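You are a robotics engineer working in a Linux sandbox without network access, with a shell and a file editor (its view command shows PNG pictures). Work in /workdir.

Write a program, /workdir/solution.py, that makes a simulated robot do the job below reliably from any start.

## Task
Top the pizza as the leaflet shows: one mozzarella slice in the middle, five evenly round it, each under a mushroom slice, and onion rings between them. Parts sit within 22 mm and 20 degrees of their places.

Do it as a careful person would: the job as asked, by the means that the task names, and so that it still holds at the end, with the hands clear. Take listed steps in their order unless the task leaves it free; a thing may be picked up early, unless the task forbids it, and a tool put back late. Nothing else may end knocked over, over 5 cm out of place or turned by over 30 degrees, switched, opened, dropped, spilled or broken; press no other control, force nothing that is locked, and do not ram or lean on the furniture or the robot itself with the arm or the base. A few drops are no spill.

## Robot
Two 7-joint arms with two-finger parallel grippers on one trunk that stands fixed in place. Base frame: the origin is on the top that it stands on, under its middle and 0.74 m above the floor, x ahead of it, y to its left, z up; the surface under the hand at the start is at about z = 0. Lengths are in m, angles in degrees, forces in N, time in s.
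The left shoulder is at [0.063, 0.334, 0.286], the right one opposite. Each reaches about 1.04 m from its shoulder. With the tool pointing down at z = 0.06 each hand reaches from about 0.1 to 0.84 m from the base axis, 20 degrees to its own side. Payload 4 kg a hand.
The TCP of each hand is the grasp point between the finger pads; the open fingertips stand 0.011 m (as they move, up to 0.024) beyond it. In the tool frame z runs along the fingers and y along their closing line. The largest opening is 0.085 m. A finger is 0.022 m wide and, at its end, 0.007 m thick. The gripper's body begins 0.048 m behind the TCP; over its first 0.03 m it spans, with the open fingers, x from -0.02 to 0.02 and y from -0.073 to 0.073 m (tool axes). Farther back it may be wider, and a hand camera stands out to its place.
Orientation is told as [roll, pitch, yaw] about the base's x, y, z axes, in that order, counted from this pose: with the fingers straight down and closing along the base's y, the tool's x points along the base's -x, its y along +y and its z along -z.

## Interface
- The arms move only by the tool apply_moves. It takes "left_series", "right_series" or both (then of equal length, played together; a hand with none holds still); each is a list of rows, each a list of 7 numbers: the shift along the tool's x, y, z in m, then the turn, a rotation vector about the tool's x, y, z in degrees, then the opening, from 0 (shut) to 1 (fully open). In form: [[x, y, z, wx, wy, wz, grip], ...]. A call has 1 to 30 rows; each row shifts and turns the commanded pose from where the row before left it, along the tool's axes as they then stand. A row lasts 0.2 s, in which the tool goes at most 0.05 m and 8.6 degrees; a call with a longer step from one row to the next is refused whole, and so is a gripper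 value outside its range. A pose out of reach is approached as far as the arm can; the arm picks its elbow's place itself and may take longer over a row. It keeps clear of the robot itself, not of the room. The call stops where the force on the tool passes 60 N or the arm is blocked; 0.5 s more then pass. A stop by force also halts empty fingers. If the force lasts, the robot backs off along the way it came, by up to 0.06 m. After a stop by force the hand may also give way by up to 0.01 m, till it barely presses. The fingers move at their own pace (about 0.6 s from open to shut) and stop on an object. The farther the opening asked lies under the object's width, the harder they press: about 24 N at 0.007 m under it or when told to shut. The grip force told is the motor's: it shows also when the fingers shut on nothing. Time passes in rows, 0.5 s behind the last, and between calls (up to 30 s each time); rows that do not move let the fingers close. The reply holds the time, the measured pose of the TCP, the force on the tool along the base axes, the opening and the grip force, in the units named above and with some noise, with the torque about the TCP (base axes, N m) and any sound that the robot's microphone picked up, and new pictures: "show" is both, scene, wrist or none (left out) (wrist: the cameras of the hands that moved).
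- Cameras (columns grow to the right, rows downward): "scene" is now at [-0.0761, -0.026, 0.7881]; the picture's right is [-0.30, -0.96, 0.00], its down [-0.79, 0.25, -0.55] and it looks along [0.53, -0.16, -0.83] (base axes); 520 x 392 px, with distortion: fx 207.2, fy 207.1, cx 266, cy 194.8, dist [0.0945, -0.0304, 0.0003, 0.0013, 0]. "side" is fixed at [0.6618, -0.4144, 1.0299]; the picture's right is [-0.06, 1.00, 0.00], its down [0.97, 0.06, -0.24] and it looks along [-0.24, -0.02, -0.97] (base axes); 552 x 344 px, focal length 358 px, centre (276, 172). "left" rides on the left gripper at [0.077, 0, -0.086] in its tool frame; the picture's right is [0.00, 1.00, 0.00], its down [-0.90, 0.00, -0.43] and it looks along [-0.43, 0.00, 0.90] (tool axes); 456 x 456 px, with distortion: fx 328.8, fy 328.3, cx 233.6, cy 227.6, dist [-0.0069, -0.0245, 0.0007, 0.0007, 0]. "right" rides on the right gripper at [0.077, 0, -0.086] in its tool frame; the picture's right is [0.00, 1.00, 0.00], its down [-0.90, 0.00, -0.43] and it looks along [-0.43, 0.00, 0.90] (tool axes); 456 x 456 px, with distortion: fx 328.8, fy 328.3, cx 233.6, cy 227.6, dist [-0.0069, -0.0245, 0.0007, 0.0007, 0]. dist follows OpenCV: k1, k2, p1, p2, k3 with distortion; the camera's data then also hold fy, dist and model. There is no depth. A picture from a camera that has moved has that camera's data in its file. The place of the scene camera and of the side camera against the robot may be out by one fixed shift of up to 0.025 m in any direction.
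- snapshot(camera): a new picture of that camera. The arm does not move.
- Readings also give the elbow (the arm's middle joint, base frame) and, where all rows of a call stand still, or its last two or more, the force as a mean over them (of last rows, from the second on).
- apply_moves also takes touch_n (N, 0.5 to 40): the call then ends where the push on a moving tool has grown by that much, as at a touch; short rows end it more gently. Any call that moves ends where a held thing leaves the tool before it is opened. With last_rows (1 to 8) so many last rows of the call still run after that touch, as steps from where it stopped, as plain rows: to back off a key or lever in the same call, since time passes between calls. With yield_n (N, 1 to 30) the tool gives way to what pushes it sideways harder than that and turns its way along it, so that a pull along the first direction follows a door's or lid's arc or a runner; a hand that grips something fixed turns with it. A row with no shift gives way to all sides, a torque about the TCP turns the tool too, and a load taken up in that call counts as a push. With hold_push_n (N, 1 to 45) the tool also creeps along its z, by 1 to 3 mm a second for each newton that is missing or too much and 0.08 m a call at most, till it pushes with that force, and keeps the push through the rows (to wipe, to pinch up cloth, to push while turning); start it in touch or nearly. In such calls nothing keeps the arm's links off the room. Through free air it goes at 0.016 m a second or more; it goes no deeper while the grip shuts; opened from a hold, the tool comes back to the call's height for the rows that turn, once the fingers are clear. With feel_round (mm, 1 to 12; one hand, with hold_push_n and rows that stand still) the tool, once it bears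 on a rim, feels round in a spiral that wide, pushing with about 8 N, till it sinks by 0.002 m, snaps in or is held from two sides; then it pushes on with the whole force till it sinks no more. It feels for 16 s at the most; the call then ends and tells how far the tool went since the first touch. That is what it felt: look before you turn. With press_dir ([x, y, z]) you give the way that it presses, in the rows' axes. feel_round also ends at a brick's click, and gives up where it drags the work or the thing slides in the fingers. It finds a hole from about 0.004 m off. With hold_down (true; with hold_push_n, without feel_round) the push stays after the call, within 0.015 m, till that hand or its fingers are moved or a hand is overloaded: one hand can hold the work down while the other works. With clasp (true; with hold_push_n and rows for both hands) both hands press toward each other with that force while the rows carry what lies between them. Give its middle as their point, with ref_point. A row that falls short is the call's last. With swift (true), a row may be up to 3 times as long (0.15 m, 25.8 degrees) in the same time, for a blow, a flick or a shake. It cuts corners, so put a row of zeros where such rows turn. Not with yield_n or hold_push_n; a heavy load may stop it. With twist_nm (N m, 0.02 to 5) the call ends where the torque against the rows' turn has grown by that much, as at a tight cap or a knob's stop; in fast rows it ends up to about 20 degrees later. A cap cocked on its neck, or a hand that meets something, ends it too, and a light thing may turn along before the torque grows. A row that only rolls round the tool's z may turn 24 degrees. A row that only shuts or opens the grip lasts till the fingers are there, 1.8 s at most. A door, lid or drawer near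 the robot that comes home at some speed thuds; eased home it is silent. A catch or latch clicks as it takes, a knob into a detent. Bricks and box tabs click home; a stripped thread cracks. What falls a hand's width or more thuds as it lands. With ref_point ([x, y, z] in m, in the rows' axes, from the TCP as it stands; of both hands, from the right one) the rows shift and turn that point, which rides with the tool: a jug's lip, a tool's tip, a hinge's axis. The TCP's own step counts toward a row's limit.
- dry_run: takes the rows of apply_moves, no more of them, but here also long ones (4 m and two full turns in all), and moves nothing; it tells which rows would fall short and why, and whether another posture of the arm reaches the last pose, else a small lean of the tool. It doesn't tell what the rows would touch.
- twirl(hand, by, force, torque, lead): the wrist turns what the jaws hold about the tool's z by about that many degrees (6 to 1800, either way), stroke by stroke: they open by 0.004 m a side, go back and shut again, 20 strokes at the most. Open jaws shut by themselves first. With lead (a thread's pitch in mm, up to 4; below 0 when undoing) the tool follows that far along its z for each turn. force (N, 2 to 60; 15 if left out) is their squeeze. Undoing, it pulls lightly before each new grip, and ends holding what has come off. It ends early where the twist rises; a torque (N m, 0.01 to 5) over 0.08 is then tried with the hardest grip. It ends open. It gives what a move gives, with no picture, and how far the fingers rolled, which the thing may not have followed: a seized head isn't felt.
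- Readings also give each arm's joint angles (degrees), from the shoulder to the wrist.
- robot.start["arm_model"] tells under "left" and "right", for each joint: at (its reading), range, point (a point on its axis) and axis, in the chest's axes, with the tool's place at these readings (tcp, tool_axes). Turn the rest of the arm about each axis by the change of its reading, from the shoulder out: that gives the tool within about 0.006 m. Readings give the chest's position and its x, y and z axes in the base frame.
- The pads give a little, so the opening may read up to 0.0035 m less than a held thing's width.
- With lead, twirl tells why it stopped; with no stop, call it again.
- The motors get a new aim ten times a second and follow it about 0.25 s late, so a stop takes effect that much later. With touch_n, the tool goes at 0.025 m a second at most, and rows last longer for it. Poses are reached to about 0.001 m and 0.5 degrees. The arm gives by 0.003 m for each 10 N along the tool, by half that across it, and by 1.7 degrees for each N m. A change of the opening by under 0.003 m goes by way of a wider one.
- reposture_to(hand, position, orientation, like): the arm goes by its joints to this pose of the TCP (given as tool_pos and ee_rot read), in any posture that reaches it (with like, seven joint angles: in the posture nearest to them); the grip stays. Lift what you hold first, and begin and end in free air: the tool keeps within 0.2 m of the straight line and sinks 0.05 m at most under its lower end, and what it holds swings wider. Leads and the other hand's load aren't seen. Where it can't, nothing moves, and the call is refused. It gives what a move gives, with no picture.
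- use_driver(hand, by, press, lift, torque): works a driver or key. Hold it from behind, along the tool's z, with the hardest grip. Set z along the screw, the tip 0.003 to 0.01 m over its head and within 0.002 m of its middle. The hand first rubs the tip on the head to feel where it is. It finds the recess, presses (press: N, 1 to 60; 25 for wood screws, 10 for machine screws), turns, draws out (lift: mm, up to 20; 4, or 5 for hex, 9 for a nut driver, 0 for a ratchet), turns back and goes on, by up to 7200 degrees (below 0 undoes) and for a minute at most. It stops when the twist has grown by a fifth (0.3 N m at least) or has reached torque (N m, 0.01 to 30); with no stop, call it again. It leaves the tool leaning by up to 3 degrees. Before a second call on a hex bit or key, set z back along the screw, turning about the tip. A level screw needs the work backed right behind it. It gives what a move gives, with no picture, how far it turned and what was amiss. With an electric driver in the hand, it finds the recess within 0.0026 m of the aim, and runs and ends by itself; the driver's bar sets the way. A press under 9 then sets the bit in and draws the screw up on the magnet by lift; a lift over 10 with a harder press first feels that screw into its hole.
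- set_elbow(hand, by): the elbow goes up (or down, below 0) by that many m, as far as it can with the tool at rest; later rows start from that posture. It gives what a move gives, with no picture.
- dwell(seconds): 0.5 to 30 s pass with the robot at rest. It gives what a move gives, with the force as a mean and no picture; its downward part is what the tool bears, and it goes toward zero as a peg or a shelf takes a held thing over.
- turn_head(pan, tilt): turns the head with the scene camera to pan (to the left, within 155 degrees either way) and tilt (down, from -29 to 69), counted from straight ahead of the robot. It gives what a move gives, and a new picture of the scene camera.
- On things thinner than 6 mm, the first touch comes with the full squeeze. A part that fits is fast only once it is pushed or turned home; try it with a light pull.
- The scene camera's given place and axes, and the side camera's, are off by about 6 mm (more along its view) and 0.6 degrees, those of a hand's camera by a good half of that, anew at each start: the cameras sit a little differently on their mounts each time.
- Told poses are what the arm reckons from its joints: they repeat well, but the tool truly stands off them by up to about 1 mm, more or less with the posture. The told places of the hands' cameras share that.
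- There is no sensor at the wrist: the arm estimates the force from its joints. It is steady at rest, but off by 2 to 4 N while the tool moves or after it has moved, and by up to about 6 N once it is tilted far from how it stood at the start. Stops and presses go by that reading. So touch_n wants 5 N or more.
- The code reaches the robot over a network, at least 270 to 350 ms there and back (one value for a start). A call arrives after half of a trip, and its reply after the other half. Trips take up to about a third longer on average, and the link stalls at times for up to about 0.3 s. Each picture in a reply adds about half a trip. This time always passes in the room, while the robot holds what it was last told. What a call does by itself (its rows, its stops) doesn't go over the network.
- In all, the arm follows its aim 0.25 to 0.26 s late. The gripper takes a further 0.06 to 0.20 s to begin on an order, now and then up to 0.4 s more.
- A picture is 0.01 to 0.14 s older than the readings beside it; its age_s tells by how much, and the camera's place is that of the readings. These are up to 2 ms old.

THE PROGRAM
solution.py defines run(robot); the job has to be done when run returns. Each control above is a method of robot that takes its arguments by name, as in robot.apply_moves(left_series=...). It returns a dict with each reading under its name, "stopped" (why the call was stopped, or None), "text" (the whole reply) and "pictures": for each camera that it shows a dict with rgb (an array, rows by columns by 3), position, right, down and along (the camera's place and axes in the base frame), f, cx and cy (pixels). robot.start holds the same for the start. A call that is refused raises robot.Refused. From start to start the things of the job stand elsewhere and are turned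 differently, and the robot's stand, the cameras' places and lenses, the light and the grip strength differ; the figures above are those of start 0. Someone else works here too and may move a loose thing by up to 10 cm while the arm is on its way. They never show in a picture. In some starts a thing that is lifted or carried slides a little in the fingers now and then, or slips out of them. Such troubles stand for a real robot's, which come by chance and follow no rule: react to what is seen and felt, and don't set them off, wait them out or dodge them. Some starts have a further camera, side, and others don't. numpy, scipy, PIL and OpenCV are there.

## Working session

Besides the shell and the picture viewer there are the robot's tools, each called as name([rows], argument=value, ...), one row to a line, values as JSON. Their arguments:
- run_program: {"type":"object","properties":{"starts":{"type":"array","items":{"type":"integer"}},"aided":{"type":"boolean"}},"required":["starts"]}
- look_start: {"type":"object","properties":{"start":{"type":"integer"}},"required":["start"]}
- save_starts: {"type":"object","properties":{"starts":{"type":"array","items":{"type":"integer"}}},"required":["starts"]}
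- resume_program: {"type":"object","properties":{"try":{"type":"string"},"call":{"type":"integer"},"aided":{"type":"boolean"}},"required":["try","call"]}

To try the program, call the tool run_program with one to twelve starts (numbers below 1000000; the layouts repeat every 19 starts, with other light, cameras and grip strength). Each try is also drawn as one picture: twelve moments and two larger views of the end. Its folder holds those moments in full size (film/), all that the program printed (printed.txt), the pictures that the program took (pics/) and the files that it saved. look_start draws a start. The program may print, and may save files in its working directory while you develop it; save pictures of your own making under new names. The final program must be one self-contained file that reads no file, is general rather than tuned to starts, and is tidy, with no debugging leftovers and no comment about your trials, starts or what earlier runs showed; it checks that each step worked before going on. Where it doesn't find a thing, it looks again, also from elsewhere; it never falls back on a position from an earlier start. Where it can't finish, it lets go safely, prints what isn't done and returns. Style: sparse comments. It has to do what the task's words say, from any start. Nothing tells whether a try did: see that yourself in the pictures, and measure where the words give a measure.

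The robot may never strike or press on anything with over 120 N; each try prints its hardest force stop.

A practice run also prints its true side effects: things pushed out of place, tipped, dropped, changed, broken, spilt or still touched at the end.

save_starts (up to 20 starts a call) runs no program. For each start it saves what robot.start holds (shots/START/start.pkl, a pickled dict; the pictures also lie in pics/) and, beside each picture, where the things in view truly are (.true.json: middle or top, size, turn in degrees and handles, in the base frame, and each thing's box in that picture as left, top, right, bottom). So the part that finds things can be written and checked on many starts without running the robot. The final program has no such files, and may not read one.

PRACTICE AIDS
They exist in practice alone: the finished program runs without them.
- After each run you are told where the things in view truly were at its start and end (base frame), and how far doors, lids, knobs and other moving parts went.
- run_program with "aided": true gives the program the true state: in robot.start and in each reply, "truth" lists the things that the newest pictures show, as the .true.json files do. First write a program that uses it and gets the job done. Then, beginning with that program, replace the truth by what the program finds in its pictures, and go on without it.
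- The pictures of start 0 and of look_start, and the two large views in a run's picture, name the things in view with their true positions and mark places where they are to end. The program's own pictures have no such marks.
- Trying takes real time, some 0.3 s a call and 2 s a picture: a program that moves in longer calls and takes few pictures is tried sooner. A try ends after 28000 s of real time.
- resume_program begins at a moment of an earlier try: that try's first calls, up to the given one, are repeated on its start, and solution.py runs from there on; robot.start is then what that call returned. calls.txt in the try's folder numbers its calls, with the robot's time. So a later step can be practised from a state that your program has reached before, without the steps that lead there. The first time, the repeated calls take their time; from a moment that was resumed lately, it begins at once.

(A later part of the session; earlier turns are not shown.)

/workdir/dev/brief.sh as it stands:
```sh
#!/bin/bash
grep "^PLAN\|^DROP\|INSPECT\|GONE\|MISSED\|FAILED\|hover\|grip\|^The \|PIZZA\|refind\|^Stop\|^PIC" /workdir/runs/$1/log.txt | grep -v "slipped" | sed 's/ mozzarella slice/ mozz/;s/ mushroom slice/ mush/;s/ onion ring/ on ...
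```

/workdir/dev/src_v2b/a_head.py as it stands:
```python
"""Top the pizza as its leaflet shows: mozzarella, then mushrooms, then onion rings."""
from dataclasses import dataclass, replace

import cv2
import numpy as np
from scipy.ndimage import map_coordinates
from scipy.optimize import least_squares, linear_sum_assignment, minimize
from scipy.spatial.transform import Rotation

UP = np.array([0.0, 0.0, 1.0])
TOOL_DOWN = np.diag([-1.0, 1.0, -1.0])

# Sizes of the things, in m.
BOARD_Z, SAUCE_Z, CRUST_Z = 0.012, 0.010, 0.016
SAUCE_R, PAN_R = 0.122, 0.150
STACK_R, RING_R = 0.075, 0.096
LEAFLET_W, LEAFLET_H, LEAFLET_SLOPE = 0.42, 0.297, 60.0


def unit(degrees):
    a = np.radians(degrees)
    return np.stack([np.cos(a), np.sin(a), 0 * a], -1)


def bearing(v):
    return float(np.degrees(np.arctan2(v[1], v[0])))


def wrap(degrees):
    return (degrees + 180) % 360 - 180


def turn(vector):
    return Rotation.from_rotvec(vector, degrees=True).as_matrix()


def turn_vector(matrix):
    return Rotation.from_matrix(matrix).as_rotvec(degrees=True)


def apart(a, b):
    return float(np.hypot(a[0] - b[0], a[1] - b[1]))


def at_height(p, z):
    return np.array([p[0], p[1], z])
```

```bash
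cd /workdir && ls && ls runs | tail -20 && dev/brief.sh 018_start23 | head -150
```

```text
__pycache__
build.sh
dev
pics
runs
shots
solution.py
src
start0
012_start7
012_start8
013_start1
013_start10
013_start3
013_start8
014_start12
014_start9
015_start14
015_start15
016_start16
017_start14
017_start17
017_start18
017_start19
017_start20
017_start22
018_start20
018_start23
018_start32
6: PLAN right mozz [ 243. -106. 22.] tilt 0 angle 240 slot 1 0 twist 6 1 lean 0.0 0.0 cost 0.1
7:  hover [-0.6 -0.2 0.1] 0.1 score 0.94
7:  grip 0.0531 16.2
9: PLAN right mozz [177. -48. 22.] tilt 0 angle 285 slot 2 0 twist -32 41 lean 0.0 0.0 cost 0.8
10:  hover [-0.6 -0.1 0.1] 2.5 score 0.94
10:  grip 0.0531 13.6
12: PLAN right mozz [236. 20. 22.] tilt 0 angle 210 slot 2 144 twist 35 -30 lean 0.0 0.0 cost 0.9
13:  hover [-0.7 -0.2 0.1] -3.7 score 0.94
13:  grip 0.0531 16.6
15: DROP belief [-62. 61. 0.] 11 
15: PLAN right mozz [302. -38. 22.] tilt 0 angle 165 slot 2 288 twist 73 -68 lean 0.0 0.0 cost 1.9
16:  hover [-0.1 -0.1 0.1] -6.5 score 0.95
16:  grip 0.0528 13.0
18: refind [ 417.9 -249.1 10. ] share 0.38
18: PIZZA MOVED [ 63. -62. 0.] -11.0 0.76 -0.02
20: DROP belief [-45. -23. 0.] 10 
20: PLAN right mozz [ 117. -115. 22.] tilt 0 angle 90 slot 2 216 twist -4 -123 lean 3.5 3.5 cost 3.2
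21:  hover [-0.3 -0.5 0.1] -5.8 score 0.94
21:  grip 0.0531 16.0
23: refind [ 416.5 -247.7 10. ] share 0.82
23: PIZZA MOVED [44. 23. 0.] -10.0 0.58 -0.02
25: PLAN right mozz [ 183. -173. 22.] tilt 0 angle 15 slot 2 72 twist 7 124 lean 7.8 7.7 cost 5.2
26:  hover [-0.6 -0.2 0.1] 5.1 score 0.94
26:  grip 0.0531 14.2
29: DROP belief [-98. -12. 0.] -4 
29: PLAN right mush [ 539. -522. 21.] tilt 0 angle 270 slot 3 288 twist -27 -37 lean 0.0 0.0 cost 0.2
30:  hover [-0.6 0.9 0. ] 0.4 score 0.93
30:  grip 0.0416 9.5
32: refind [ 416.8 -247.4 10. ] share 0.43
32: PIZZA MOVED [98. 12. 0.] 4.0 0.79 0.12
34: DROP belief [-29. 11. 0.] 0 
34: PLAN right mush [ 590. -470. 21.] tilt 0 angle 90 slot 3 144 twist -13 -9 lean 0.0 0.0 cost 0.1
35:  hover [-0.2 0.1 0. ] 0.3 score 0.93
35:  grip 0.0416 10.6
37: refind [ 418.4 -247.9 10. ] share 0.47
37: PIZZA MOVED [ 30. -11. 0.] 0.0 0.32 0.31
39: DROP belief [-24. 34. 0.] 13 
39: PLAN right mush [ 588. -569. 21.] tilt 0 angle 270 slot 3 0 twist 43 32 lean 0.0 0.0 cost 0.2
40:  hover [ 3.2 0.9 -0. ] 6.7 score 0.10
40: The mush was not found as expected; looking again.
42: INSPECT mush [ 588. -569. 21.] [(642, -514, 21, 3, 0.93), (491, -473, 20, 4, 0.91)]
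42:  GONE [ 588. -569. 21.]
42: PLAN right mush [ 642. -514. 21.] tilt 0 angle 270 slot 3 0 twist 50 32 lean 0.0 0.0 cost 0.3
43:  hover [-0.4 0.3 0. ] -0.3 score 0.92
43:  grip 0.0416 10.1
45: refind [ 416.4 -247.7 10. ] share 0.73
45: PIZZA MOVED [ 23. -35. 0.] -13.0 0.64 -0.02
47: DROP belief [ 10. -28. 0.] 1 blind
47: PLAN right mush [ 542. -422. 21.] tilt 0 angle 90 slot 3 72 twist -83 -83 lean 0.0 0.0 cost 0.6
48:  hover [-0.1 0.4 0. ] -0.9 score 0.93
48:  grip 0.0416 9.8
50: PIZZA MOVED [-9. 28. 0.] 0.0 0.82 0.76
50:  MISSED mush [ 382. -182. 29.]
52: INSPECT mush [ 382. -182. 29.] [(346, -261, 29, 3, 0.91), (392, -209, 29, 2, 0.89), (470, -193, 29, 4, 0.89), (358, -258, 28, 46, 0.56), (345, -245, 26, 31, 0.53), (463, -203, 25, 20, 0.51)]
52:  GONE [ 382. -182. 29.]
54: INSPECT mush [ 390. -205. 19.] [(345, -261, 29, 3, 0.91), (392, -209, 29, 2, 0.89), (470, -194, 29, 3, 0.89), (463, -203, 26, 23, 0.52), (455, -194, 23, 52, 0.52), (345, -246, 26, 31, 0.51), (395,
54: PLAN right mush [ 392. -209. 29.] tilt 2 angle 90 slot 3 72 twist -82 -87 lean 1.5 0.0 cost 1.3
55:  hover [0.1 0.5 0. ] 0.4 score 0.93
55:  grip 0.0419 9.0
59: INSPECT mush [ 390. -205. 19.] [(345, -261, 29, 2, 0.91), (470, -193, 29, 2, 0.9), (382, -182, 29, 2, 0.88), (386, -193, 26, 27, 0.56), (357, -259, 28, 43, 0.56), (345, -245, 27, 31, 0.52), (384, 
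59: PLAN right mush [ 491. -474. 21.] tilt 0 angle 90 slot 3 216 twist 82 80 lean 0.0 0.0 cost 0.6
60:  hover [-0.3 0.5 0. ] 0.4 score 0.93
60:  grip 0.0416 9.6
64: INSPECT mush [ 390. -205. 19.] [(345, -261, 28, 3, 0.9), (470, -193, 29, 4, 0.9), (382, -182, 28, 2, 0.88), (386, -193, 24, 27, 0.56), (357, -259, 25, 42, 0.54), (344, -245, 26, 32, 0.52), (462, -
64: PLAN right mush [ 382. -182. 29.] tilt 0 angle 270 slot 0 72.68275052901782 twist 92 66 lean 0.0 0.0 cost 0.8
65:  hover [-0.4 -0.3 0. ] -0.2 score 0.82
65:  grip 0.0416 10.2
67:  MISSED mush [ 390. -204. 19.]
69: INSPECT mush [ 390. -204. 19.] [(345, -261, 28, 3, 0.9), (470, -193, 29, 5, 0.9), (357, -259, 26, 42, 0.55), (463, -203, 24, 21, 0.52), (469, -253, 46, 24, 0.51), (344, -245, 26, 33, 0.5), (471, -
69:  GONE [ 390. -204. 19.]
71: INSPECT mush [ 408. -306. 29.] [(485, -282, 29, 3, 0.92), (345, -261, 28, 2, 0.91), (407, -322, 29, 2, 0.91), (474, -276, 25, 27, 0.58), (407, -310, 21, 9, 0.56), (347, -244, 8, 44, 0.54), (477, -
71:  GONE [ 408. -306. 29.]
71: PLAN right mush [302. -39. 21.] tilt 0 angle 270 slot 3 72 twist 66 93 lean 0.0 0.0 cost 0.8
72:  hover [-0.3 -0.5 0. ] 0.2 score 0.92
72:  grip 0.0384 29.1
72: The mush could not be gripped; looking again.
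74: INSPECT mush [301. -39. 21.] [(302, -38, 22, 10, 0.75), (363, -134, 10, 2, 0.53), (379, -129, 11, 6, 0.5)]
74: PLAN right mush [302. -38. 22.] tilt 10 angle 180 slot 3 72 twist -24 3 lean 9.6 0.0 cost 6.6
75:  hover [-0.8 -0.1 -0. ] 1.3 score 0.87
75:  grip 0.0358 12.0
77: DROP belief [ 3. -33. 0.] 0 blind
77: PLAN right onio [ 641. -420. 22.] tilt 0 angle 180 slot 4 108 twist 26 45 lean 0.0 0.0 cost 2.5
78:  hover [-0.6 0.3 0. ] 6.2 score 0.94
78:  grip 0.04 23.2
79: FAILED MOVE stopped in row 8 (right hand): the force on the tool changed by as muc 17.3 mm 0.3 deg [1.7, -0.3, 0.8]
81: PIZZA MOVED [-3. 32. 0.] 0.0 0.74 0.74
81:  MISSED onio [ 331. -205. 20.]
83: INSPECT onio [ 331. -205. 20.] [(336, -231, 30, 40, 0.91)]
83:  MISSED mush [ 381. -182. 29.]
83: PLAN right onio [ 336. -231. 30.] tilt 40 angle 105 slot 4 324 twist -97 -93 lean 40.0 0.0 cost 5.8
84:  hover [-0.5 0.9 0. ] -0.3 score 0.93
84:  grip 0.04 23.3
86:  MISSED onio [ 331. -205. 20.]
88: INSPECT onio [ 331. -205. 20.] []
88:  GONE [ 331. -205. 20.]
88:  MISSED mush [ 379. -183. 29.]
88: DROP belief [ 15. -29. 0.] 0 blind
88: PLAN right onio [ 593. -371. 22.] tilt 0 angle 225 slot 4 252 twist 29 32 lean 0.0 0.0 cost 2.2
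89:  hover [-0.2 0.3 0. ] -7.4 score 0.94
89:  grip 0.0403 23.6
90: FAILED MOVE stopped in row 14 (right hand): the force on the tool changed by as mu 4.9 mm 0.1 deg [0.8, -0.2, 0.8]
92: PIZZA MOVED [-14. 30. 0.] 0.0 0.75 0.75
92:  MISSED onio [ 464. -333. 20.]
94: INSPECT onio [ 464. -333. 20.] [(478, -362, 25, 4, 0.94), (509, -243, 38, 5, 0.49)]
94: PLAN right onio [ 478. -362. 25.] tilt 4 angle 120 slot 4 180 twist -57 -47 lean 4.1 0.0 cost 4.5
95:  hover [-0.2 0.4 0. ] -29.5 score 0.93
95:  grip 0.039 18.6
97:  MISSED onio [ 463. -333. 20.]
99: INSPECT onio [ 463. -333. 20.] [(512, -242, 38, 6, 0.46)]
99:  GONE [ 463. -333. 20.]
99: PLAN right onio [ 689. -468. 22.] tilt 0 angle 180 slot 4 252 twist 23 28 lean 0.0 0.0 cost 2.8
100:  hover [0.2 1.2 0. ] -6.7 score 0.94
100:  grip 0.04 23.7
102: PLAN right onio [ 644. -321. 22.] tilt 0 angle 195 slot 4 108 twist 14 39 lean 0.0 0.0 cost 3.2
103:  hover [-0.5 0.4 0. ] -7.3 score 0.93
103:  grip 0.0403 23.4
105: PLAN right onio [ 692. -369. 22.] tilt 0 angle 150 slot 4 36 twist -28 -34 lean 0.0 0.0 cost 4.1
106:  hover [-0.4 0.6 0. ] 5.0 score 0.95
106:  grip 0.04 23.1
108: The pizza is topped.
```

```bash
cd /workdir && wc -l src/*.py && cat src/a_head.py src/c_hand.py
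```

```text
   55 src/a_head.py
  380 src/b_see.py
  246 src/c_hand.py
  713 src/d_job.py
   28 src/dev.py
   16 src/x_angles.py
   56 src/x_drops.py
   25 src/x_inject.py
   32 src/x_shift.py
 1551 total
"""Top the pizza as its leaflet shows: mozzarella, then mushrooms, then onion rings."""
from collections import Counter
from dataclasses import dataclass, replace

import cv2
import numpy as np
from scipy.ndimage import map_coordinates
from scipy.optimize import least_squares, linear_sum_assignment, minimize
from scipy.spatial.transform import Rotation

UP = np.array([0.0, 0.0, 1.0])
TOOL_DOWN = np.diag([-1.0, 1.0, -1.0])

# Sizes of the things, in m.
BOARD_Z, SAUCE_Z, CRUST_Z, RIM_Z = 0.012, 0.010, 0.016, 0.009
SAUCE_R, CRUST_R, PAN_R = 0.122, 0.130, 0.150
PAN_PROFILE = np.array([(SAUCE_R, SAUCE_Z), (CRUST_R - 0.003, CRUST_Z), (CRUST_R + 0.005, CRUST_Z),
                        (CRUST_R + 0.010, RIM_Z), (PAN_R + 0.001, RIM_Z), (PAN_R + 0.002, 0)])
STACK_R, RING_R = 0.075, 0.096
LEAFLET_W, LEAFLET_H, LEAFLET_SLOPE = 0.42, 0.297, 60.0


def unit(degrees):
    a = np.radians(degrees)
    return np.stack([np.cos(a), np.sin(a), 0 * a], -1)


def bearing(v):
    return float(np.degrees(np.arctan2(v[1], v[0])))


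def wrap(degrees):
    return (degrees + 180) % 360 - 180


def turn(vector):
    return Rotation.from_rotvec(vector, degrees=True).as_matrix()


def turn_vector(matrix):
    return Rotation.from_matrix(matrix).as_rotvec(degrees=True)


def apart(a, b):
    return float(np.hypot(a[0] - b[0], a[1] - b[1]))


def spread(points, centre):
    return np.linalg.norm(points[:, :2] - centre[:2], axis=1)


def at_height(p, z):
    return np.array([p[0], p[1], z])


# ---------------------------------------------------------------- arms

FULL_OPENING = 0.085
PAD_HALF, PAD_THICK = 0.011, 0.007
HAND_BALLS = np.array([(0.077, 0, -0.095, 0.040), (0.060, 0, -0.170, 0.050), (0, 0, -0.150, 0.048),
                       (0, 0.050, -0.068, 0.026), (0, -0.050, -0.068, 0.026),
                       (0, 0.034, 0, 0.016), (0, -0.034, 0, 0.016), (0, 0, -0.230, 0.048)])


def tip_length(opening):
    """How far the fingertips stand beyond the TCP; they swing forward as they close."""
    return np.sqrt(0.05715 ** 2 - (opening / 2 - 0.005) ** 2) - 0.0325


def fingertips(position, axes, opening):
    corners = [(x, side * (opening / 2 + y), tip_length(opening))
               for side in (-1, 1) for y in (0, PAD_THICK) for x in (-PAD_HALF, 0, PAD_HALF)]
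    return position + np.array(corners) @ axes.T


def lean_and_yaw(axes):
    """Splits a tool orientation into its lean (a level rotation vector) and its yaw."""
    across = np.cross(-UP, axes[:, 2])
    lean = across / max(np.linalg.norm(across), 1e-9) * np.degrees(np.arccos(np.clip(-axes[2, 2], -1, 1)))
    return lean, bearing(-(turn(-lean) @ axes)[:, 0])


@dataclass(eq=False)
class Pose:
    position: np.ndarray
    axes: np.ndarray
    twist: float      # the wrist's winding: 0 with the camera on the side away from the shoulder

    def raised(self, by, way=UP):
        return Pose(self.position + way * by, self.axes, self.twist)


class Hand:
    def __init__(self, robot, side):
        self.robot, self.side = robot, side
        model = robot.start["arm_model"][side]
        points = np.array(model["point"])
        self.shoulder = points[1] + robot.start["chest position"]
        self.upper = np.linalg.norm(points[3] - points[1])
        self.fore = np.linalg.norm(points[5] - points[3])
        self.length = np.linalg.norm(model["tcp"] - points[5])
        self.winding = -np.sign(np.array(model["axis"][6]) @ np.array(model["tool_axes"])[:, 2])
        self.mount = np.zeros(6)
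        self.calibrated = False
        self.calibrations = 0
        self.rest = None
        self.read(robot.start)
        self.opening = FULL_OPENING

    def read(self, reply):
        self.reply = reply
        position = np.array(reply[self.side + "_tool_pos"], float)
        axes = Rotation.from_euler("xyz", reply[self.side + "_ee_rot"], degrees=True).as_matrix() @ TOOL_DOWN
        self.pose = self.wound(position, axes, self.winding * reply[self.side + "_joint angles"][6])
        self.width = reply[self.side + "_width"]
        self.squeeze = reply[self.side + "_gripper_force"]
        self.elbow = np.array(reply[self.side + "_elbow"], float)

    def wound(self, position, axes, near=0.0):
        twist = lean_and_yaw(axes)[1] - bearing(position - self.shoulder) - 180
        return Pose(position, axes, near + wrap(twist - near))

    def upright(self, position, twist):
        yaw = bearing(position - self.shoulder) + 180 + twist
        return Pose(position, turn(UP * yaw) @ TOOL_DOWN, twist)

    def easy(self, wrists, outward):
        """Whether the elbow keeps off its stops and the upper arm leans outward, away from its dead point."""
        line = wrists - self.shoulder
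        span = np.linalg.norm(line, axis=-1)
        spread = np.arccos(np.clip((self.upper ** 2 + span ** 2 - self.fore ** 2) / (2 * self.upper * span), -1, 1))
        return (span > 0.254) & (span < 0.712) & (np.degrees(np.arctan2(line[..., 2], line @ outward) + spread) < 82)

    def in_reach(self, pose, pivot):
        """Leans a pose about the pivot by the least that makes it easy for the arm; None if no lean does."""
        wrist, azimuth = pose.position - self.length * pose.axes[:, 2], bearing(pivot - self.shoulder)
        if self.easy(wrist, unit(azimuth)):
            return pose, 0.0
        leans = np.arange(-40, 40.1, 0.25)
        turns = Rotation.from_rotvec(np.outer(leans, unit(azimuth + 90)), degrees=True)
        good = leans[self.easy(pivot + turns.apply(wrist - pivot), unit(azimuth))]
        if not len(good):
            return None, 90.0
        lean = good[np.abs(good).argmin()]
        rotation = turn(unit(azimuth + 90) * lean)
        return self.wound(pivot + rotation @ (pose.position - pivot), rotation @ pose.axes, pose.twist), abs(lean)

    def eased(self, pose):
        return self.in_reach(pose, pose.position)[0] or pose

    def span(self, pose):
        return np.linalg.norm(pose.position - self.length * pose.axes[:, 2] - self.shoulder)

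    def balls(self, pose, swivels=(0.0,)):
        """The hand and arm as spheres (x, y, z, radius), the elbow up or swung by the given angles."""
        out = [np.c_[pose.position + HAND_BALLS[:, :3] @ pose.axes.T, HAND_BALLS[:, 3]]]
        wrist = pose.position - self.length * pose.axes[:, 2]
        span = np.linalg.norm(wrist - self.shoulder)
        line = (wrist - self.shoulder) / span
        along = (self.upper ** 2 - self.fore ** 2 + span ** 2) / (2 * span)
        high = (UP - line * line[2]) / np.sqrt(1 - line[2] ** 2)
        for cos, sin, _ in unit(np.array(swivels)):
            elbow = self.shoulder + line * along + np.sqrt(max(self.upper ** 2 - along ** 2, 0)) * (
                high * cos + np.cross(line, high) * sin)
            out.append(np.c_[np.linspace(wrist, elbow, 5), np.full(5, 0.05)])
            out.append(np.c_[np.linspace(elbow, self.shoulder, 6)[1:-1], np.full(4, 0.05)])
        return np.vstack(out)

    def between(self, start, end, share):
        """A pose on the way, which bends round the shoulder; the wrist never winds past its stop."""
        def mixed(measure):
            return (1 - share) * measure(start) + share * measure(end)

        point = mixed(lambda p: p.position)
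        radius = max(apart(point, self.shoulder), min(0.3, *(apart(p.position, self.shoulder) for p in (start, end))))
        azimuth = mixed(lambda p: bearing(p.position - self.shoulder))
        pose = self.upright(at_height(self.shoulder + radius * unit(azimuth), point[2]), mixed(lambda p: p.twist))
        pose.axes = turn(mixed(lambda p: lean_and_yaw(p.axes)[0])) @ pose.axes
        return self.eased(pose)

    def path(self, start, *stops, pace=0.04):
        """Poses a row apart through the stops, gentle at each leg's ends."""
        poses = []
        for end in stops:
            marks = np.linspace(0, 1, 13)
            trial = [start] + [self.between(start, end, s) for s in marks[1:-1]] + [end]
            rows = np.cumsum([0] + [1e-6 + max(np.linalg.norm(b.position - a.position) / pace,
                                               np.linalg.norm(turn_vector(a.axes.T @ b.axes)) / 7.2)
                                    for a, b in zip(trial, trial[1:])])
            steps = np.r_[0.5, np.ones(int(rows[-1])), 0.5]
            shares = np.interp(np.cumsum(steps)[:-1] / steps.sum() * rows[-1], rows, marks)
            poses += [self.between(start, end, s) for s in shares] + [end]
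            start = end
        return poses

    def row(self, start, end):
        shift, spin = start.axes.T @ (end.position - start.position), turn_vector(start.axes.T @ end.axes)
        return [*map(float, np.r_[shift, spin]), self.opening / FULL_OPENING]

    def can_follow(self, poses):
        picked = poses[::-1][::1 + len(poses) // 30][::-1]
        try:
            reply = self.robot.dry_run(**{self.side + "_series": list(map(self.row, [self.pose] + picked, picked))})
        except self.robot.Refused:
            return True
        LOG("dry run:", reply["text"][-130:])  # DEV
        return "fall short" not in reply["text"]

    def go(self, *stops, pace=0.04, opening=None, look=False, **options):
        """Moves through the stops and tells whether it arrived."""
        if opening is not None and abs(opening - self.opening) > 0.004:
            self.opening = opening
        poses = self.path(self.pose, *stops, pace=pace)
        poses += poses[-1:] * look
        while poses:
            last, rows = self.pose, []
            while poses and len(rows) < 30:
                shift, spin = poses[0].position - last.position, turn_vector(last.axes.T @ poses[0].axes)
                share = 1 / np.ceil(max(np.linalg.norm(shift) / 0.049, np.linalg.norm(spin) / 8.5, 1))
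                step = poses.pop(0) if share == 1 else Pose(last.position + share * shift, last.axes @ turn(share * spin), 0)
                rows.append(self.row(last, step))
                last = step
            extra = {"show": "wrist"} if look and not poses else {}
            self.read(self.robot.apply_moves(**{self.side + "_series": rows}, **extra, **options))
            miss = np.linalg.norm(self.pose.position - last.position), np.linalg.norm(turn_vector(self.pose.axes.T @ last.axes))
            LOG(self.side, "at", (last.position * 1000).round(), "tw %.0f" % last.twist, "miss", ((self.pose.position - last.position) * 1000).round(1), "%.1f" % miss[1], "q", np.round(self.reply[self.side + "_joint angles"]).astype(int), "sw %.0f" % self.swivel(), "t", self.reply["clock"], self.reply["stopped"] or "")  # DEV
            if self.reply["stopped"] or miss[0] > 0.008 or miss[1] > 3:
                LOG("FAILED MOVE", (self.reply["stopped"] or "")[:70], "%.1f mm %.1f deg" % (1000 * miss[0], miss[1]), self.reply[self.side + "_force"])  # DEV
                return False
        return True

    def lower(self, *stops):
        """Goes down gently through the stops and tells by how much a touch ended it short."""
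        if self.go(*stops, pace=0.003, touch_n=8):
            return 0.0
        return float(np.linalg.norm(self.pose.position - stops[-1].position))

    def set_fingers(self, opening):
        self.opening = opening
        self.read(self.robot.apply_moves(**{self.side + "_series": [[0.0] * 6 + [opening / FULL_OPENING]]}))
        if abs(self.width - opening) > 0.0015 and (self.squeeze < 2 or self.width < opening):
            self.read(self.robot.dwell(seconds=0.7))

    def holds(self, kind):
        return self.squeeze > 1.5 and self.opening + 0.0008 < self.width < 2 * kind.radius + 0.004

    def view(self):
        picture = self.reply["pictures"].pop(self.side, None) or self.robot.snapshot(camera=self.side)["pictures"][self.side]
        KEEP(self, picture)  # DEV
        return View(picture, self.pose.axes, self.mount)

    def swivel(self):
        """The angle by which the elbow is swung aside from its highest place."""
        line = self.pose.position - self.length * self.pose.axes[:, 2] - self.shoulder
        out, high = np.cross(line, self.elbow - self.shoulder), np.cross(line, UP)
        return np.degrees(np.arccos(np.clip(out @ high / np.linalg.norm(out) / np.linalg.norm(high), -1, 1)))

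    def lift_elbow(self):
        if self.swivel() > 10:
            self.read(self.robot.set_elbow(hand=self.side, by=0.3))
            LOG("elbow", np.round(self.reply[self.side + "_joint angles"]).astype(int), "sw %.0f" % self.swivel(), self.reply["clock"])  # DEV

    def calibrate(self, views, parts):
        """Finds the camera's true mount from level parts of known height, seen in several views."""
        for first in (True, False):
            matches = [[sight(view, part, 0.02) for view in views] for part in parts]
            if first:
                matches = [[fit(match, [view], free=True) for match, view in zip(row, views)] for row in matches]
            sightings = [{i: onto_level(views[i], match.top, part.top[2]) for i, match in enumerate(row) if match.score > 0.85}
                         for part, row in zip(parts, matches)]
            mount = self.best_mount(views, [seen for seen in sightings if len(seen) > 1])
            if mount is None:
                break
            self.mount, self.calibrated = mount, not first
            for view in views:
                view.position, view.axes = view.pose(mount)

    @staticmethod
    def best_mount(views, sightings):
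        """The mount with which the sightings of each part, {view number: top}, fall together; None if unsure."""
        rays = [(k, i, (top - views[i].position) @ views[i].axes, top[2])
                for k, seen in enumerate(sightings) for i, top in seen.items()]
        if len(rays) < 6 or len({ray[1] for ray in rays}) < 3:
            return None

        def misfit(q):
            poses = [view.pose(np.r_[q[:3] / 1000, q[3:6]]) for view in views]
            out = [q[:3] / 4, q[3:6] / 0.4]
            for k, i, ray, z in rays:
                position, way = poses[i][0], poses[i][1] @ ray
                hit = position + way * (z - position[2]) / way[2]
                out.append((hit[:2] * 1000 - q[6 + 2 * k:8 + 2 * k]) / 0.4)
            return np.concatenate(out)

        start = np.r_[np.zeros(6), np.ravel([np.mean(list(seen.values()), 0)[:2] * 1000 for seen in sightings])]
        result = least_squares(misfit, start, loss="soft_l1", f_scale=2.0)
        LOG("calibration", result.x[:6].round(2), len(rays), "rms %.2f" % (0.4 * np.sqrt(np.mean(result.fun[6:] ** 2))))  # DEV
        sound = np.median(np.abs(result.fun[6:])) < 2 and np.abs(result.x[:3]).max() < 18
        return np.r_[result.x[:3] / 1000, result.x[3:6]] if sound else None
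```

```bash
cd /workdir && cat -n src/d_job.py | sed -n 1,380p
```

```text
     1	# ---------------------------------------------------------------- the job
     2	
     3	SURE = 0.68           # least score of a part that counts as seen
     4	LOOK_FROM = 0.23      # TCP's distance from what it surveys
     5	CLOSE_VIEW = 0.09     # half the side of what a close look covers
     6	
     7	
     8	class Stuck(Exception):
     9	    pass
    10	
    11	
    12	@dataclass(eq=False)
    13	class Slot:
    14	    step: int
    15	    kind: Kind
    16	    radius: float
    17	    angle: float      # from the far side of the pizza, as the leaflet's reader sees it
    18	    yaw: float
    19	    support: float
    20	
    21	
    22	SLOTS = ([Slot(1, CHEESE, 0, 0, -90, SAUCE_Z)]
    23	         + [Slot(2, CHEESE, STACK_R, 72 * i, -90, SAUCE_Z) for i in range(5)]
    24	         + [Slot(3, MUSHROOM, STACK_R, 72 * i, 72 * i - 90, SAUCE_Z + CHEESE.thick) for i in range(5)]
    25	         + [Slot(4, ONION, RING_R, 72 * i + 36, 72 * i + 126, SAUCE_Z) for i in range(5)])
    26	NEEDED = Counter(slot.kind for slot in SLOTS)
    27	
    28	
    29	@dataclass(eq=False)
    30	class Plan:
    31	    cost: float
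    32	    hand: Hand
    33	    part: Part
    34	    slot: Slot
    35	    angle: float      # of the grip, in the part's own axes
    36	    spin: float       # of a ring in its slot
    37	    pick: Pose
    38	    place: Pose
    39	
    40	
    41	def in_tool(part, pose):
    42	    return part.moved(pose.axes.T, -pose.axes.T @ pose.position)
    43	
    44	
    45	def in_base(part, pose):
    46	    return part.moved(pose.axes, pose.position)
    47	
    48	
    49	class Job:
    50	    def __init__(self, robot):
    51	        self.robot = robot
    52	        self.hands = [Hand(robot, "left"), Hand(robot, "right")]
    53	        self.hand = None
    54	        self.pizza = self.leaflet = None
    55	        self.phase = 0.0
    56	        self.scene_error = np.zeros(3)
    57	        self.boards = {}
    58	        self.parts = []
    59	        self.plan = self.held = None
    60	        self.sides = []       # from where the hands' cameras have looked
    61	        self.vacated = []
    62	        self.misgrips = []
    63	        self.tries = Counter()
    64	
    65	    # ------------------------------------------------------------ the room
    66	
    67	    def room(self, hand, pose, other=None):
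    68	        """The arm's least distance from the leaflet, the wall behind it, the head's mast and the other arm."""
    69	        balls = hand.balls(pose, (0, -18, 18))
    70	        centres, radii = balls[:, :3], balls[:, 3]
    71	        local = (centres - self.leaflet.foot) @ turn(UP * self.leaflet.facing)
    72	        cos, sin, _ = unit(LEAFLET_SLOPE)
    73	        outside = np.c_[local[:, 2] * cos - local[:, 0] * sin, np.abs(local[:, 1]) - LEAFLET_W / 2]
    74	        leaflet = np.maximum(np.linalg.norm(np.maximum(outside, 0), axis=1), local[:, 2] - LEAFLET_H * sin)
    75	        wall = 0.22 - local[:, 0]
    76	        mast = np.hypot(centres[:, 0] + 0.07 * centres[:, 2], centres[:, 1]) - 0.035
    77	        gap = (np.minimum(np.minimum(leaflet, wall), mast) - radii).min()
    78	        if other is not None:
    79	            gap = min(gap, (np.linalg.norm(centres[:, None] - other[:, :3], axis=2) - radii[:, None] - other[:, 3]).min())
    80	        return float(gap)
    81	
    82	    def room_along(self, hand, poses):
    83	        idle = self.hands[hand is self.hands[0]]
    84	        other = idle.balls(idle.rest)
    85	        return min(self.room(hand, pose, other) for pose in poses[::-2])
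    86	
    87	    def choose_rest(self, hand):
    88	        """A place to wait, far from the work and reached without touching anything."""
    89	        work = np.array([self.pizza, *self.boards.values()])
    90	        choices = []
    91	        for azimuth in range(-100, 101, 5):
    92	            for radius, z in ((0.30, 0.26), (0.38, 0.26), (0.45, 0.42)):
    93	                pose = hand.eased(hand.upright(at_height(hand.shoulder + radius * unit(azimuth), z), 0.0))
    94	                choices.append((min(spread(work, pose.position).min(), 0.42) + z / 10 - abs(azimuth) / 4000, pose))
    95	        choices = [pose for _, pose in sorted(choices, key=lambda c: -c[0])]
    96	        for margin in (0.035, 0.015):
    97	            for pose in choices:
    98	                if min(self.room(hand, hand.eased(hand.upright(pose.position, t))) for t in range(-180, 180, 45)) < margin:
    99	                    continue
   100	                way = hand.path(hand.pose, hand.eased(hand.upright(pose.position, hand.pose.twist)), pace=0.08)
   101	                if min(self.room(hand, p) for p in way) > min(margin, self.room(hand, hand.pose) - 0.005):
   102	                    return pose
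   103	        raise Stuck("no room for the %s arm" % hand.side)
   104	
   105	    def park(self, hand):
   106	        for _ in range(2):
   107	            above = hand.eased(hand.pose.raised(max(0.0, 0.2 - hand.pose.position[2])))
   108	            arrived = hand.go(above, hand.eased(hand.upright(hand.rest.position, hand.pose.twist)), hand.rest, pace=0.048)
   109	            hand.lift_elbow()
   110	            if arrived:
   111	                return
   112	
   113	    def use(self, hand):
   114	        if self.hand is not None and self.hand is not hand:
   115	            self.park(self.hand)
   116	        self.hand = hand
   117	
   118	    def route(self, hand, start, goal):
   119	        """The lowest clear way of an empty hand to the goal: its least room and its stops."""
   120	        best = None
   121	        for z, detour in ((0.09, False), (0.18, False), (0.18, True), (0.26, True)):
   122	            ends = [hand.eased(pose.raised(max(0.0, z - pose.position[2]))) for pose in (start, goal)]
   123	            stops = [ends[0]] * int(start.position[2] < z)
   124	            if detour:
   125	                middle = (ends[0].position + ends[1].position) / 2 - 0.08 * unit(self.leaflet.facing)
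   126	                stops.append(hand.eased(hand.upright(at_height(middle, z), goal.twist)))
   127	            stops += [ends[1]] * int(goal.position[2] < z) + [goal]
   128	            gap = self.room_along(hand, hand.path(start, *stops, pace=0.06))
   129	            if best is None or gap > best[0] + 0.003:
   130	                best = gap, stops
   131	            if gap > min(0.02, self.room_along(hand, [start]) - 0.003, self.room_along(hand, [goal]) - 0.003):
   132	                break
   133	        return best
   134	
   135	    def travel(self, hand, goal, opening):
   136	        """Takes an empty hand to the goal, with a picture there, and tells whether it arrived."""
   137	        self.use(hand)
   138	        gap, stops = self.route(hand, hand.pose, goal)
   139	        return (gap > 0 and hand.can_follow(hand.path(hand.pose, *stops))
   140	                and hand.go(*stops, pace=0.048, opening=opening, look=True))
   141	
   142	    # ------------------------------------------------------------ what lies where
   143	
   144	    def on_pizza(self, part):
   145	        return apart(part.top, self.pizza) < PAN_R
   146	
   147	    def on_leaflet(self, part):
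   148	        local = (part.top - self.leaflet.foot) @ turn(UP * self.leaflet.facing)
   149	        return local[0] > 0.02 and abs(local[1]) < LEAFLET_W / 2
   150	
   151	    def covered(self, part):
   152	        return any(other.covers(part) for other in self.parts)
   153	
   154	    def usual_height(self, part):
   155	        if not self.on_pizza(part):
   156	            return BOARD_Z + part.kind.thick
   157	        stacked = part.kind is not CHEESE and any(apart(other.top, part.top) < 0.022 for other in self.known(CHEESE))
   158	        return SAUCE_Z + CHEESE.thick * stacked + part.kind.thick
   159	
   160	    def known(self, kind):
   161	        return [part for part in self.parts if part.kind is kind]
   162	
   163	    def target(self, slot, spin=0.0):
   164	        top = self.pizza + slot.radius * unit(self.phase + slot.angle)
   165	        return Part(slot.kind, at_height(top, slot.support + slot.kind.thick), turn(UP * (self.phase + slot.yaw + spin)))
   166	
   167	    def filling(self, slot):
   168	        """The part that sits in a slot; one that merely fell there has to lie closer than one that was set."""
   169	        goal, leeway = self.target(slot), 8 + 4 * min(self.tries[slot], 2)
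   170	        for part in self.known(slot.kind):
   171	            if (apart(part.top, goal.top) < leeway / 1000 and abs(part.top[2] - goal.top[2]) < 0.005 and part.tilt < leeway
   172	                    and (slot.kind is not MUSHROOM or abs(wrap(part.yaw - goal.yaw)) < leeway)):
   173	                return part
   174	        return None
   175	
   176	    def empty_slots(self):
   177	        return [slot for slot in SLOTS if self.pizza is None or self.filling(slot) is None]
   178	
   179	    def loose(self):
   180	        placed = [self.filling(slot) for slot in SLOTS]
   181	        return [part for part in self.parts if part not in placed]
   182	
   183	    # ------------------------------------------------------------ looking
   184	
   185	    def scene_views(self):
   186	        yield View(self.robot.start["pictures"]["scene"])
   187	        for pan in (0, -40, 40, -80, 80):
   188	            yield View(self.robot.turn_head(pan=pan, tilt=58)["pictures"]["scene"])
   189	
   190	    def find_workplace(self):
   191	        for view in self.scene_views():
   192	            pizza, share = find_pizza(view, [0.3, 0], 0.7, 0.004)
   193	            if share > 0.45:
   194	                leaflet, likeness = find_leaflet(view, pizza)
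   195	                if likeness > 0.05:
   196	                    self.pizza, self.leaflet, self.phase = pizza, leaflet, leaflet.facing
   197	                    self.find_boards(view)
   198	                    return
   199	        raise Stuck("the pizza and its leaflet were not found")
   200	
   201	    def find_boards(self, view):
   202	        """Rough places of the slices of cheese and of the green board."""
   203	        step = 0.003
   204	        points = grid(self.pizza, 0.018, 0.55, step)
   205	        before_wall = (points - self.leaflet.foot) @ unit(self.leaflet.facing) < 0.15
   206	        score = correlate(slopes(view, view.light, points, 0.08), CHEESE.edges, step) * before_wall
   207	        spots = np.array([points[cell] for cell in peaks(score, max(0.15, 0.7 * score.max()), 0.04 / step, 8)])
   208	        if len(spots):
   209	            near = np.linalg.norm(spots[:, None] - spots, axis=2) < 0.21
   210	            self.boards[CHEESE] = spots[near[near.sum(1).argmax()]].mean(0)
   211	        red, inside = view.sample(view.red, points)
   212	        green = cv2.morphologyEx(((red < -0.04) & inside).astype(np.uint8), cv2.MORPH_OPEN, np.ones((3, 3)))
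   213	        count, labels, stats, _ = cv2.connectedComponentsWithStats(green)
   214	        if count > 1:
   215	            self.boards[MUSHROOM] = self.boards[ONION] = points[labels == 1 + stats[1:, cv2.CC_STAT_AREA].argmax()].mean(0)
   216	
   217	    def lookouts(self, spot, distance, hands, avoid):
   218	        """Poses whose camera has the spot in the middle of its free view, the handiest first."""
   219	        found = []
   220	        for hand in hands:
   221	            now = hand.pose.twist if hand is self.hand else 0.0
   222	            for twist in {float(np.clip(now, -130, 130)), *range(-120, 121, 40)}:
   223	                pose, lean = hand.in_reach(hand.upright(spot + UP * distance, twist), spot)
   224	                if pose is None or apart(pose.position, hand.shoulder) < 0.2:
   225	                    continue
   226	                gap = self.room_along(hand, [pose])
   227	                alike = sum(max(0, 1 - abs(wrap(bearing(pose.axes[:, 0]) - side)) / 110) for side in avoid)
   228	                if gap > 0.005:
   229	                    found.append((lean / 8 + max(0, hand.span(pose) - 0.62) * 30 + abs(twist - now) / 150 + 6 * alike
   230	                                  + 2.5 * (hand is not self.hand) + max(0, 0.035 - gap) * 100, hand, pose))
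   231	        return [choice[1:] for choice in sorted(found, key=lambda choice: choice[0])]
   232	
   233	    def look_at(self, spot, distance, hands=None, unlike=0):
   234	        """A view of the spot from above, from another side than so many of the last views."""
   235	        for hand, pose in self.lookouts(at_height(spot, 0.02), distance, hands or self.hands, self.sides[::-1][:unlike])[:4]:
   236	            if self.travel(hand, pose, max(hand.opening, 0.07)):
   237	                self.sides.append(bearing(pose.axes[:, 0]))
   238	                return hand.view()
   239	        return None
   240	
   241	    def note(self, view, centre, half, kinds=KINDS):
   242	        """Brings the list of parts up to date with a view and returns those that it fails to show."""
   243	        missed = []
   244	        for kind in kinds:
   245	            steady = [part for part in self.known(kind) if part.measured and still_there(part, [view])]
   246	            seen = []
   247	            for part in find_parts(view, kind, centre, 0.023, half):
   248	                part = fit(replace(part, top=onto_level(view, part.top, self.usual_height(part))), [view])
   249	                if (part.score > (0.8 if self.covered(part) else SURE) and not self.on_leaflet(part)
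   250	                        and all(apart(part.top, old.top) > 0.02 for old in steady)):
   251	                    seen.append(part)
   252	            for part in self.known(kind):
   253	                if any(apart(part.top, new.top) <= 0.02 for new in seen):
   254	                    self.parts.remove(part)
   255	                elif (np.abs(part.top - centre)[:2].max() < half and view.shows(part)
   256	                      and not self.covered(part) and not still_there(part, [view])):
   257	                    missed.append(part)
   258	                    LOG("   MISSED", kind.name, (part.top * 1000).round())  # DEV
   259	            self.parts += seen
   260	            LOG("  ", kind.name, [(*(p.top * 1000).round().astype(int).tolist(), round(p.yaw), round(p.score, 2)) for p in seen])  # DEV
   261	        return missed
   262	
   263	    def survey(self, spot, hands=None, unlike=0):
   264	        view = self.look_at(spot, LOOK_FROM + 0.02, hands, unlike)
   265	        if view is None:
   266	            return
   267	        if not self.hand.calibrated:
   268	            if len(self.marks(spot)) < 3:
   269	                self.note(view, spot, 0.17)
   270	            self.calibrate(self.hand, view, self.marks(spot))
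   271	        self.note(view, spot, 0.17)
   272	
   273	    def marks(self, spot):
   274	        """Parts near a spot whose height is known."""
   275	        loose = self.loose()
   276	        return [part for part in self.parts if apart(part.top, spot) < 0.16 and part.tilt < 1 and not self.covered(part)
   277	                and (part not in loose if self.on_pizza(part) else abs(part.lowest - BOARD_Z) < 0.001)]
   278	
   279	    def calibrate(self, hand, first, parts):
   280	        """Looks at the parts from two more sides, to learn how the hand's camera sits."""
   281	        if len(parts) > 1:
   282	            middle = min((part.top for part in parts), key=lambda top: sum(apart(top, part.top) for part in parts))
   283	            views = [first, self.look_at(middle, 0.11, [hand], 1), self.look_at(middle, 0.15, [hand], 2)]
   284	            if None not in views:
   285	                hand.calibrate(views, parts)
   286	
   287	    def settled(self, part, views):
   288	        """A part that lies about level at the height of a known surface is taken to lie on it."""
   289	        most_tilt, most_off = (18, 0.006) if part.kind is CHEESE else (6, 0.003)
   290	        for z in (part.kind.thick, self.usual_height(part)):
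   291	            if part.tilt < most_tilt and abs(part.top[2] - z) < most_off:
   292	                level = fit(replace(part, top=at_height(part.top, z), axes=turn(UP * part.yaw)), views)
   293	                if level.score > part.score - 0.04:
   294	                    return level
   295	        return part
   296	
   297	    def inspect(self, spot, kind, again=False):
   298	        """Looks at a spot closely from two sides and notes the parts of a kind there, however they lie."""
   299	        hands = [hand for hand in self.hands if hand.calibrated]
   300	        views = [self.look_at(spot, 0.19 if again else 0.17, hands, unlike) for unlike in (2 * again, 1)]
   301	        if None in views or np.linalg.norm(views[0].position - views[1].position) < 0.05:
   302	            self.survey(spot)
   303	            return
   304	        strays = find_strays(views, kind, spot, CLOSE_VIEW)
   305	        LOG("INSPECT", kind.name, (spot * 1000).round(), [(*(p.top * 1000).round().astype(int).tolist(), round(p.tilt), round(p.score, 2)) for p in strays if p.score > 0.45])  # DEV
   306	        old, loose = self.known(kind), self.loose()
   307	        for part in strays:
   308	            same = [other for other in old if np.linalg.norm(other.top - part.top) < 0.009]
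   309	            if part.score > SURE and not self.on_leaflet(part) and (part.score > 0.8 or all(p in loose for p in same)):
   310	                self.parts = [other for other in self.parts if other not in same] + [self.settled(part, views)]
   311	        for part in old:
   312	            if (part in self.parts and np.abs(part.top - spot)[:2].max() < CLOSE_VIEW and all(view.shows(part) for view in views)
   313	                    and not self.covered(part) and not still_there(part, views)):
   314	                LOG("   GONE", (part.top * 1000).round())  # DEV
   315	                self.parts.remove(part)
   316	        self.note(views[1], spot, CLOSE_VIEW, [other for other in KINDS if other is not kind])
   317	
   318	    def hunt(self, kind, spot, lost=0):
   319	        """Looks closely at and round a spot till no part of the kind is unaccounted for."""
   320	        count = min(len(self.known(kind)) + lost, NEEDED[kind])
   321	        shifts = [np.zeros(3)] * 2 + [0.1 * unit(self.phase + angle) for angle in (90, -90, 180, 0)]
   322	        for number, shift in enumerate(shifts):
   323	            self.inspect(spot + shift, kind, again=number == 1)
   324	            if len(self.known(kind)) >= count:
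   325	                return
   326	
   327	    def search(self, kind, number):
   328	        """One more look for parts of a kind: on their board, round the pizza, then closely all over."""
   329	        wide = [self.boards[kind]] * 2 if kind in self.boards else []
   330	        wide += [self.pizza + r * unit(self.phase + a) for r in (0.22, 0.4) for a in (90, -90, 135, -135, 180, 60, -60)]
   331	        close = [self.pizza + right * unit(self.phase - 90) + far * unit(self.phase)
   332	                 for right in (0, -0.15, 0.15, -0.3, 0.3) for far in (0, -0.15, 0.12)]
   333	        if number < len(wide):
   334	            self.survey(wide[number], unlike=int(number == 1))
   335	        elif number < len(wide + close):
   336	            self.inspect((wide + close)[number], kind)
   337	        else:
   338	            raise Stuck("no further %s was found within reach" % kind.name)
   339	
   340	    def view_pizza(self):
   341	        """Looks at the pizza from above and follows it if it has been moved."""
   342	        spot = self.pizza
   343	        for attempt in range(7):
   344	            view = self.look_at(spot, LOOK_FROM + 0.03 * min(attempt, 3), unlike=int(attempt > 3))
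   345	            centre, share = (spot, 0) if view is None else find_pizza(view, spot, 0.16)
   346	            LOG("pizza", (centre * 1000).round(1), "share %.2f" % share)  # DEV
   347	            if share > 0.5 and apart(centre, spot) < 0.03:
   348	                self.follow_pizza(centre, view)
   349	                return view
   350	            if share > 0.2:
   351	                spot = centre
   352	            else:
   353	                scene = View(self.robot.snapshot(camera="scene")["pictures"]["scene"])
   354	                centre, share = find_pizza(scene, self.pizza, 0.35, 0.004)
   355	                spot = centre + self.scene_error if share > 0.3 else spot
   356	        raise Stuck("the pizza was lost from sight")
   357	
   358	    def check_pizza(self):
   359	        """Checks what lies on the pizza, with a close look at whatever is not as it should be."""
   360	        missed = self.note(self.view_pizza(), self.pizza, PAN_R)
   361	        for part in filter(self.on_pizza, missed + [part for part in self.loose() if not part.measured]):
   362	            if part in missed and part in self.parts:
   363	                self.hunt(part.kind, part.top)
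   364	            elif part in self.parts:
   365	                self.inspect(part.top, part.kind)
   366	
   367	    def follow_pizza(self, centre, view):
   368	        """Moves the pattern with the pizza, and turns it as the parts on it show."""
   369	        riders = list(filter(self.on_pizza, self.parts))
   370	
   371	        def carried(part, angle):
   372	            return part.moved(turn(UP * angle), centre - turn(UP * angle) @ self.pizza)
   373	
   374	        angle, marks = 0.0, [part for part in riders if apart(part.top, self.pizza) > 0.05]
   375	        if marks and apart(centre, self.pizza) > 0.008:
   376	            angles = np.arange(-35.0, 36)
   377	            scores = np.array([np.mean([agreement(carried(part, a), view) for part in marks]) for a in angles])
   378	            if scores.max() > max(0.35, scores[angles == 0].max() + 0.15):
   379	                angle = angles[scores.argmax()]
   380	            LOG("PIZZA MOVED", ((centre - self.pizza) * 1000).round(), angle, "%.2f %.2f" % (scores.max(), scores[35]))  # DEV
```

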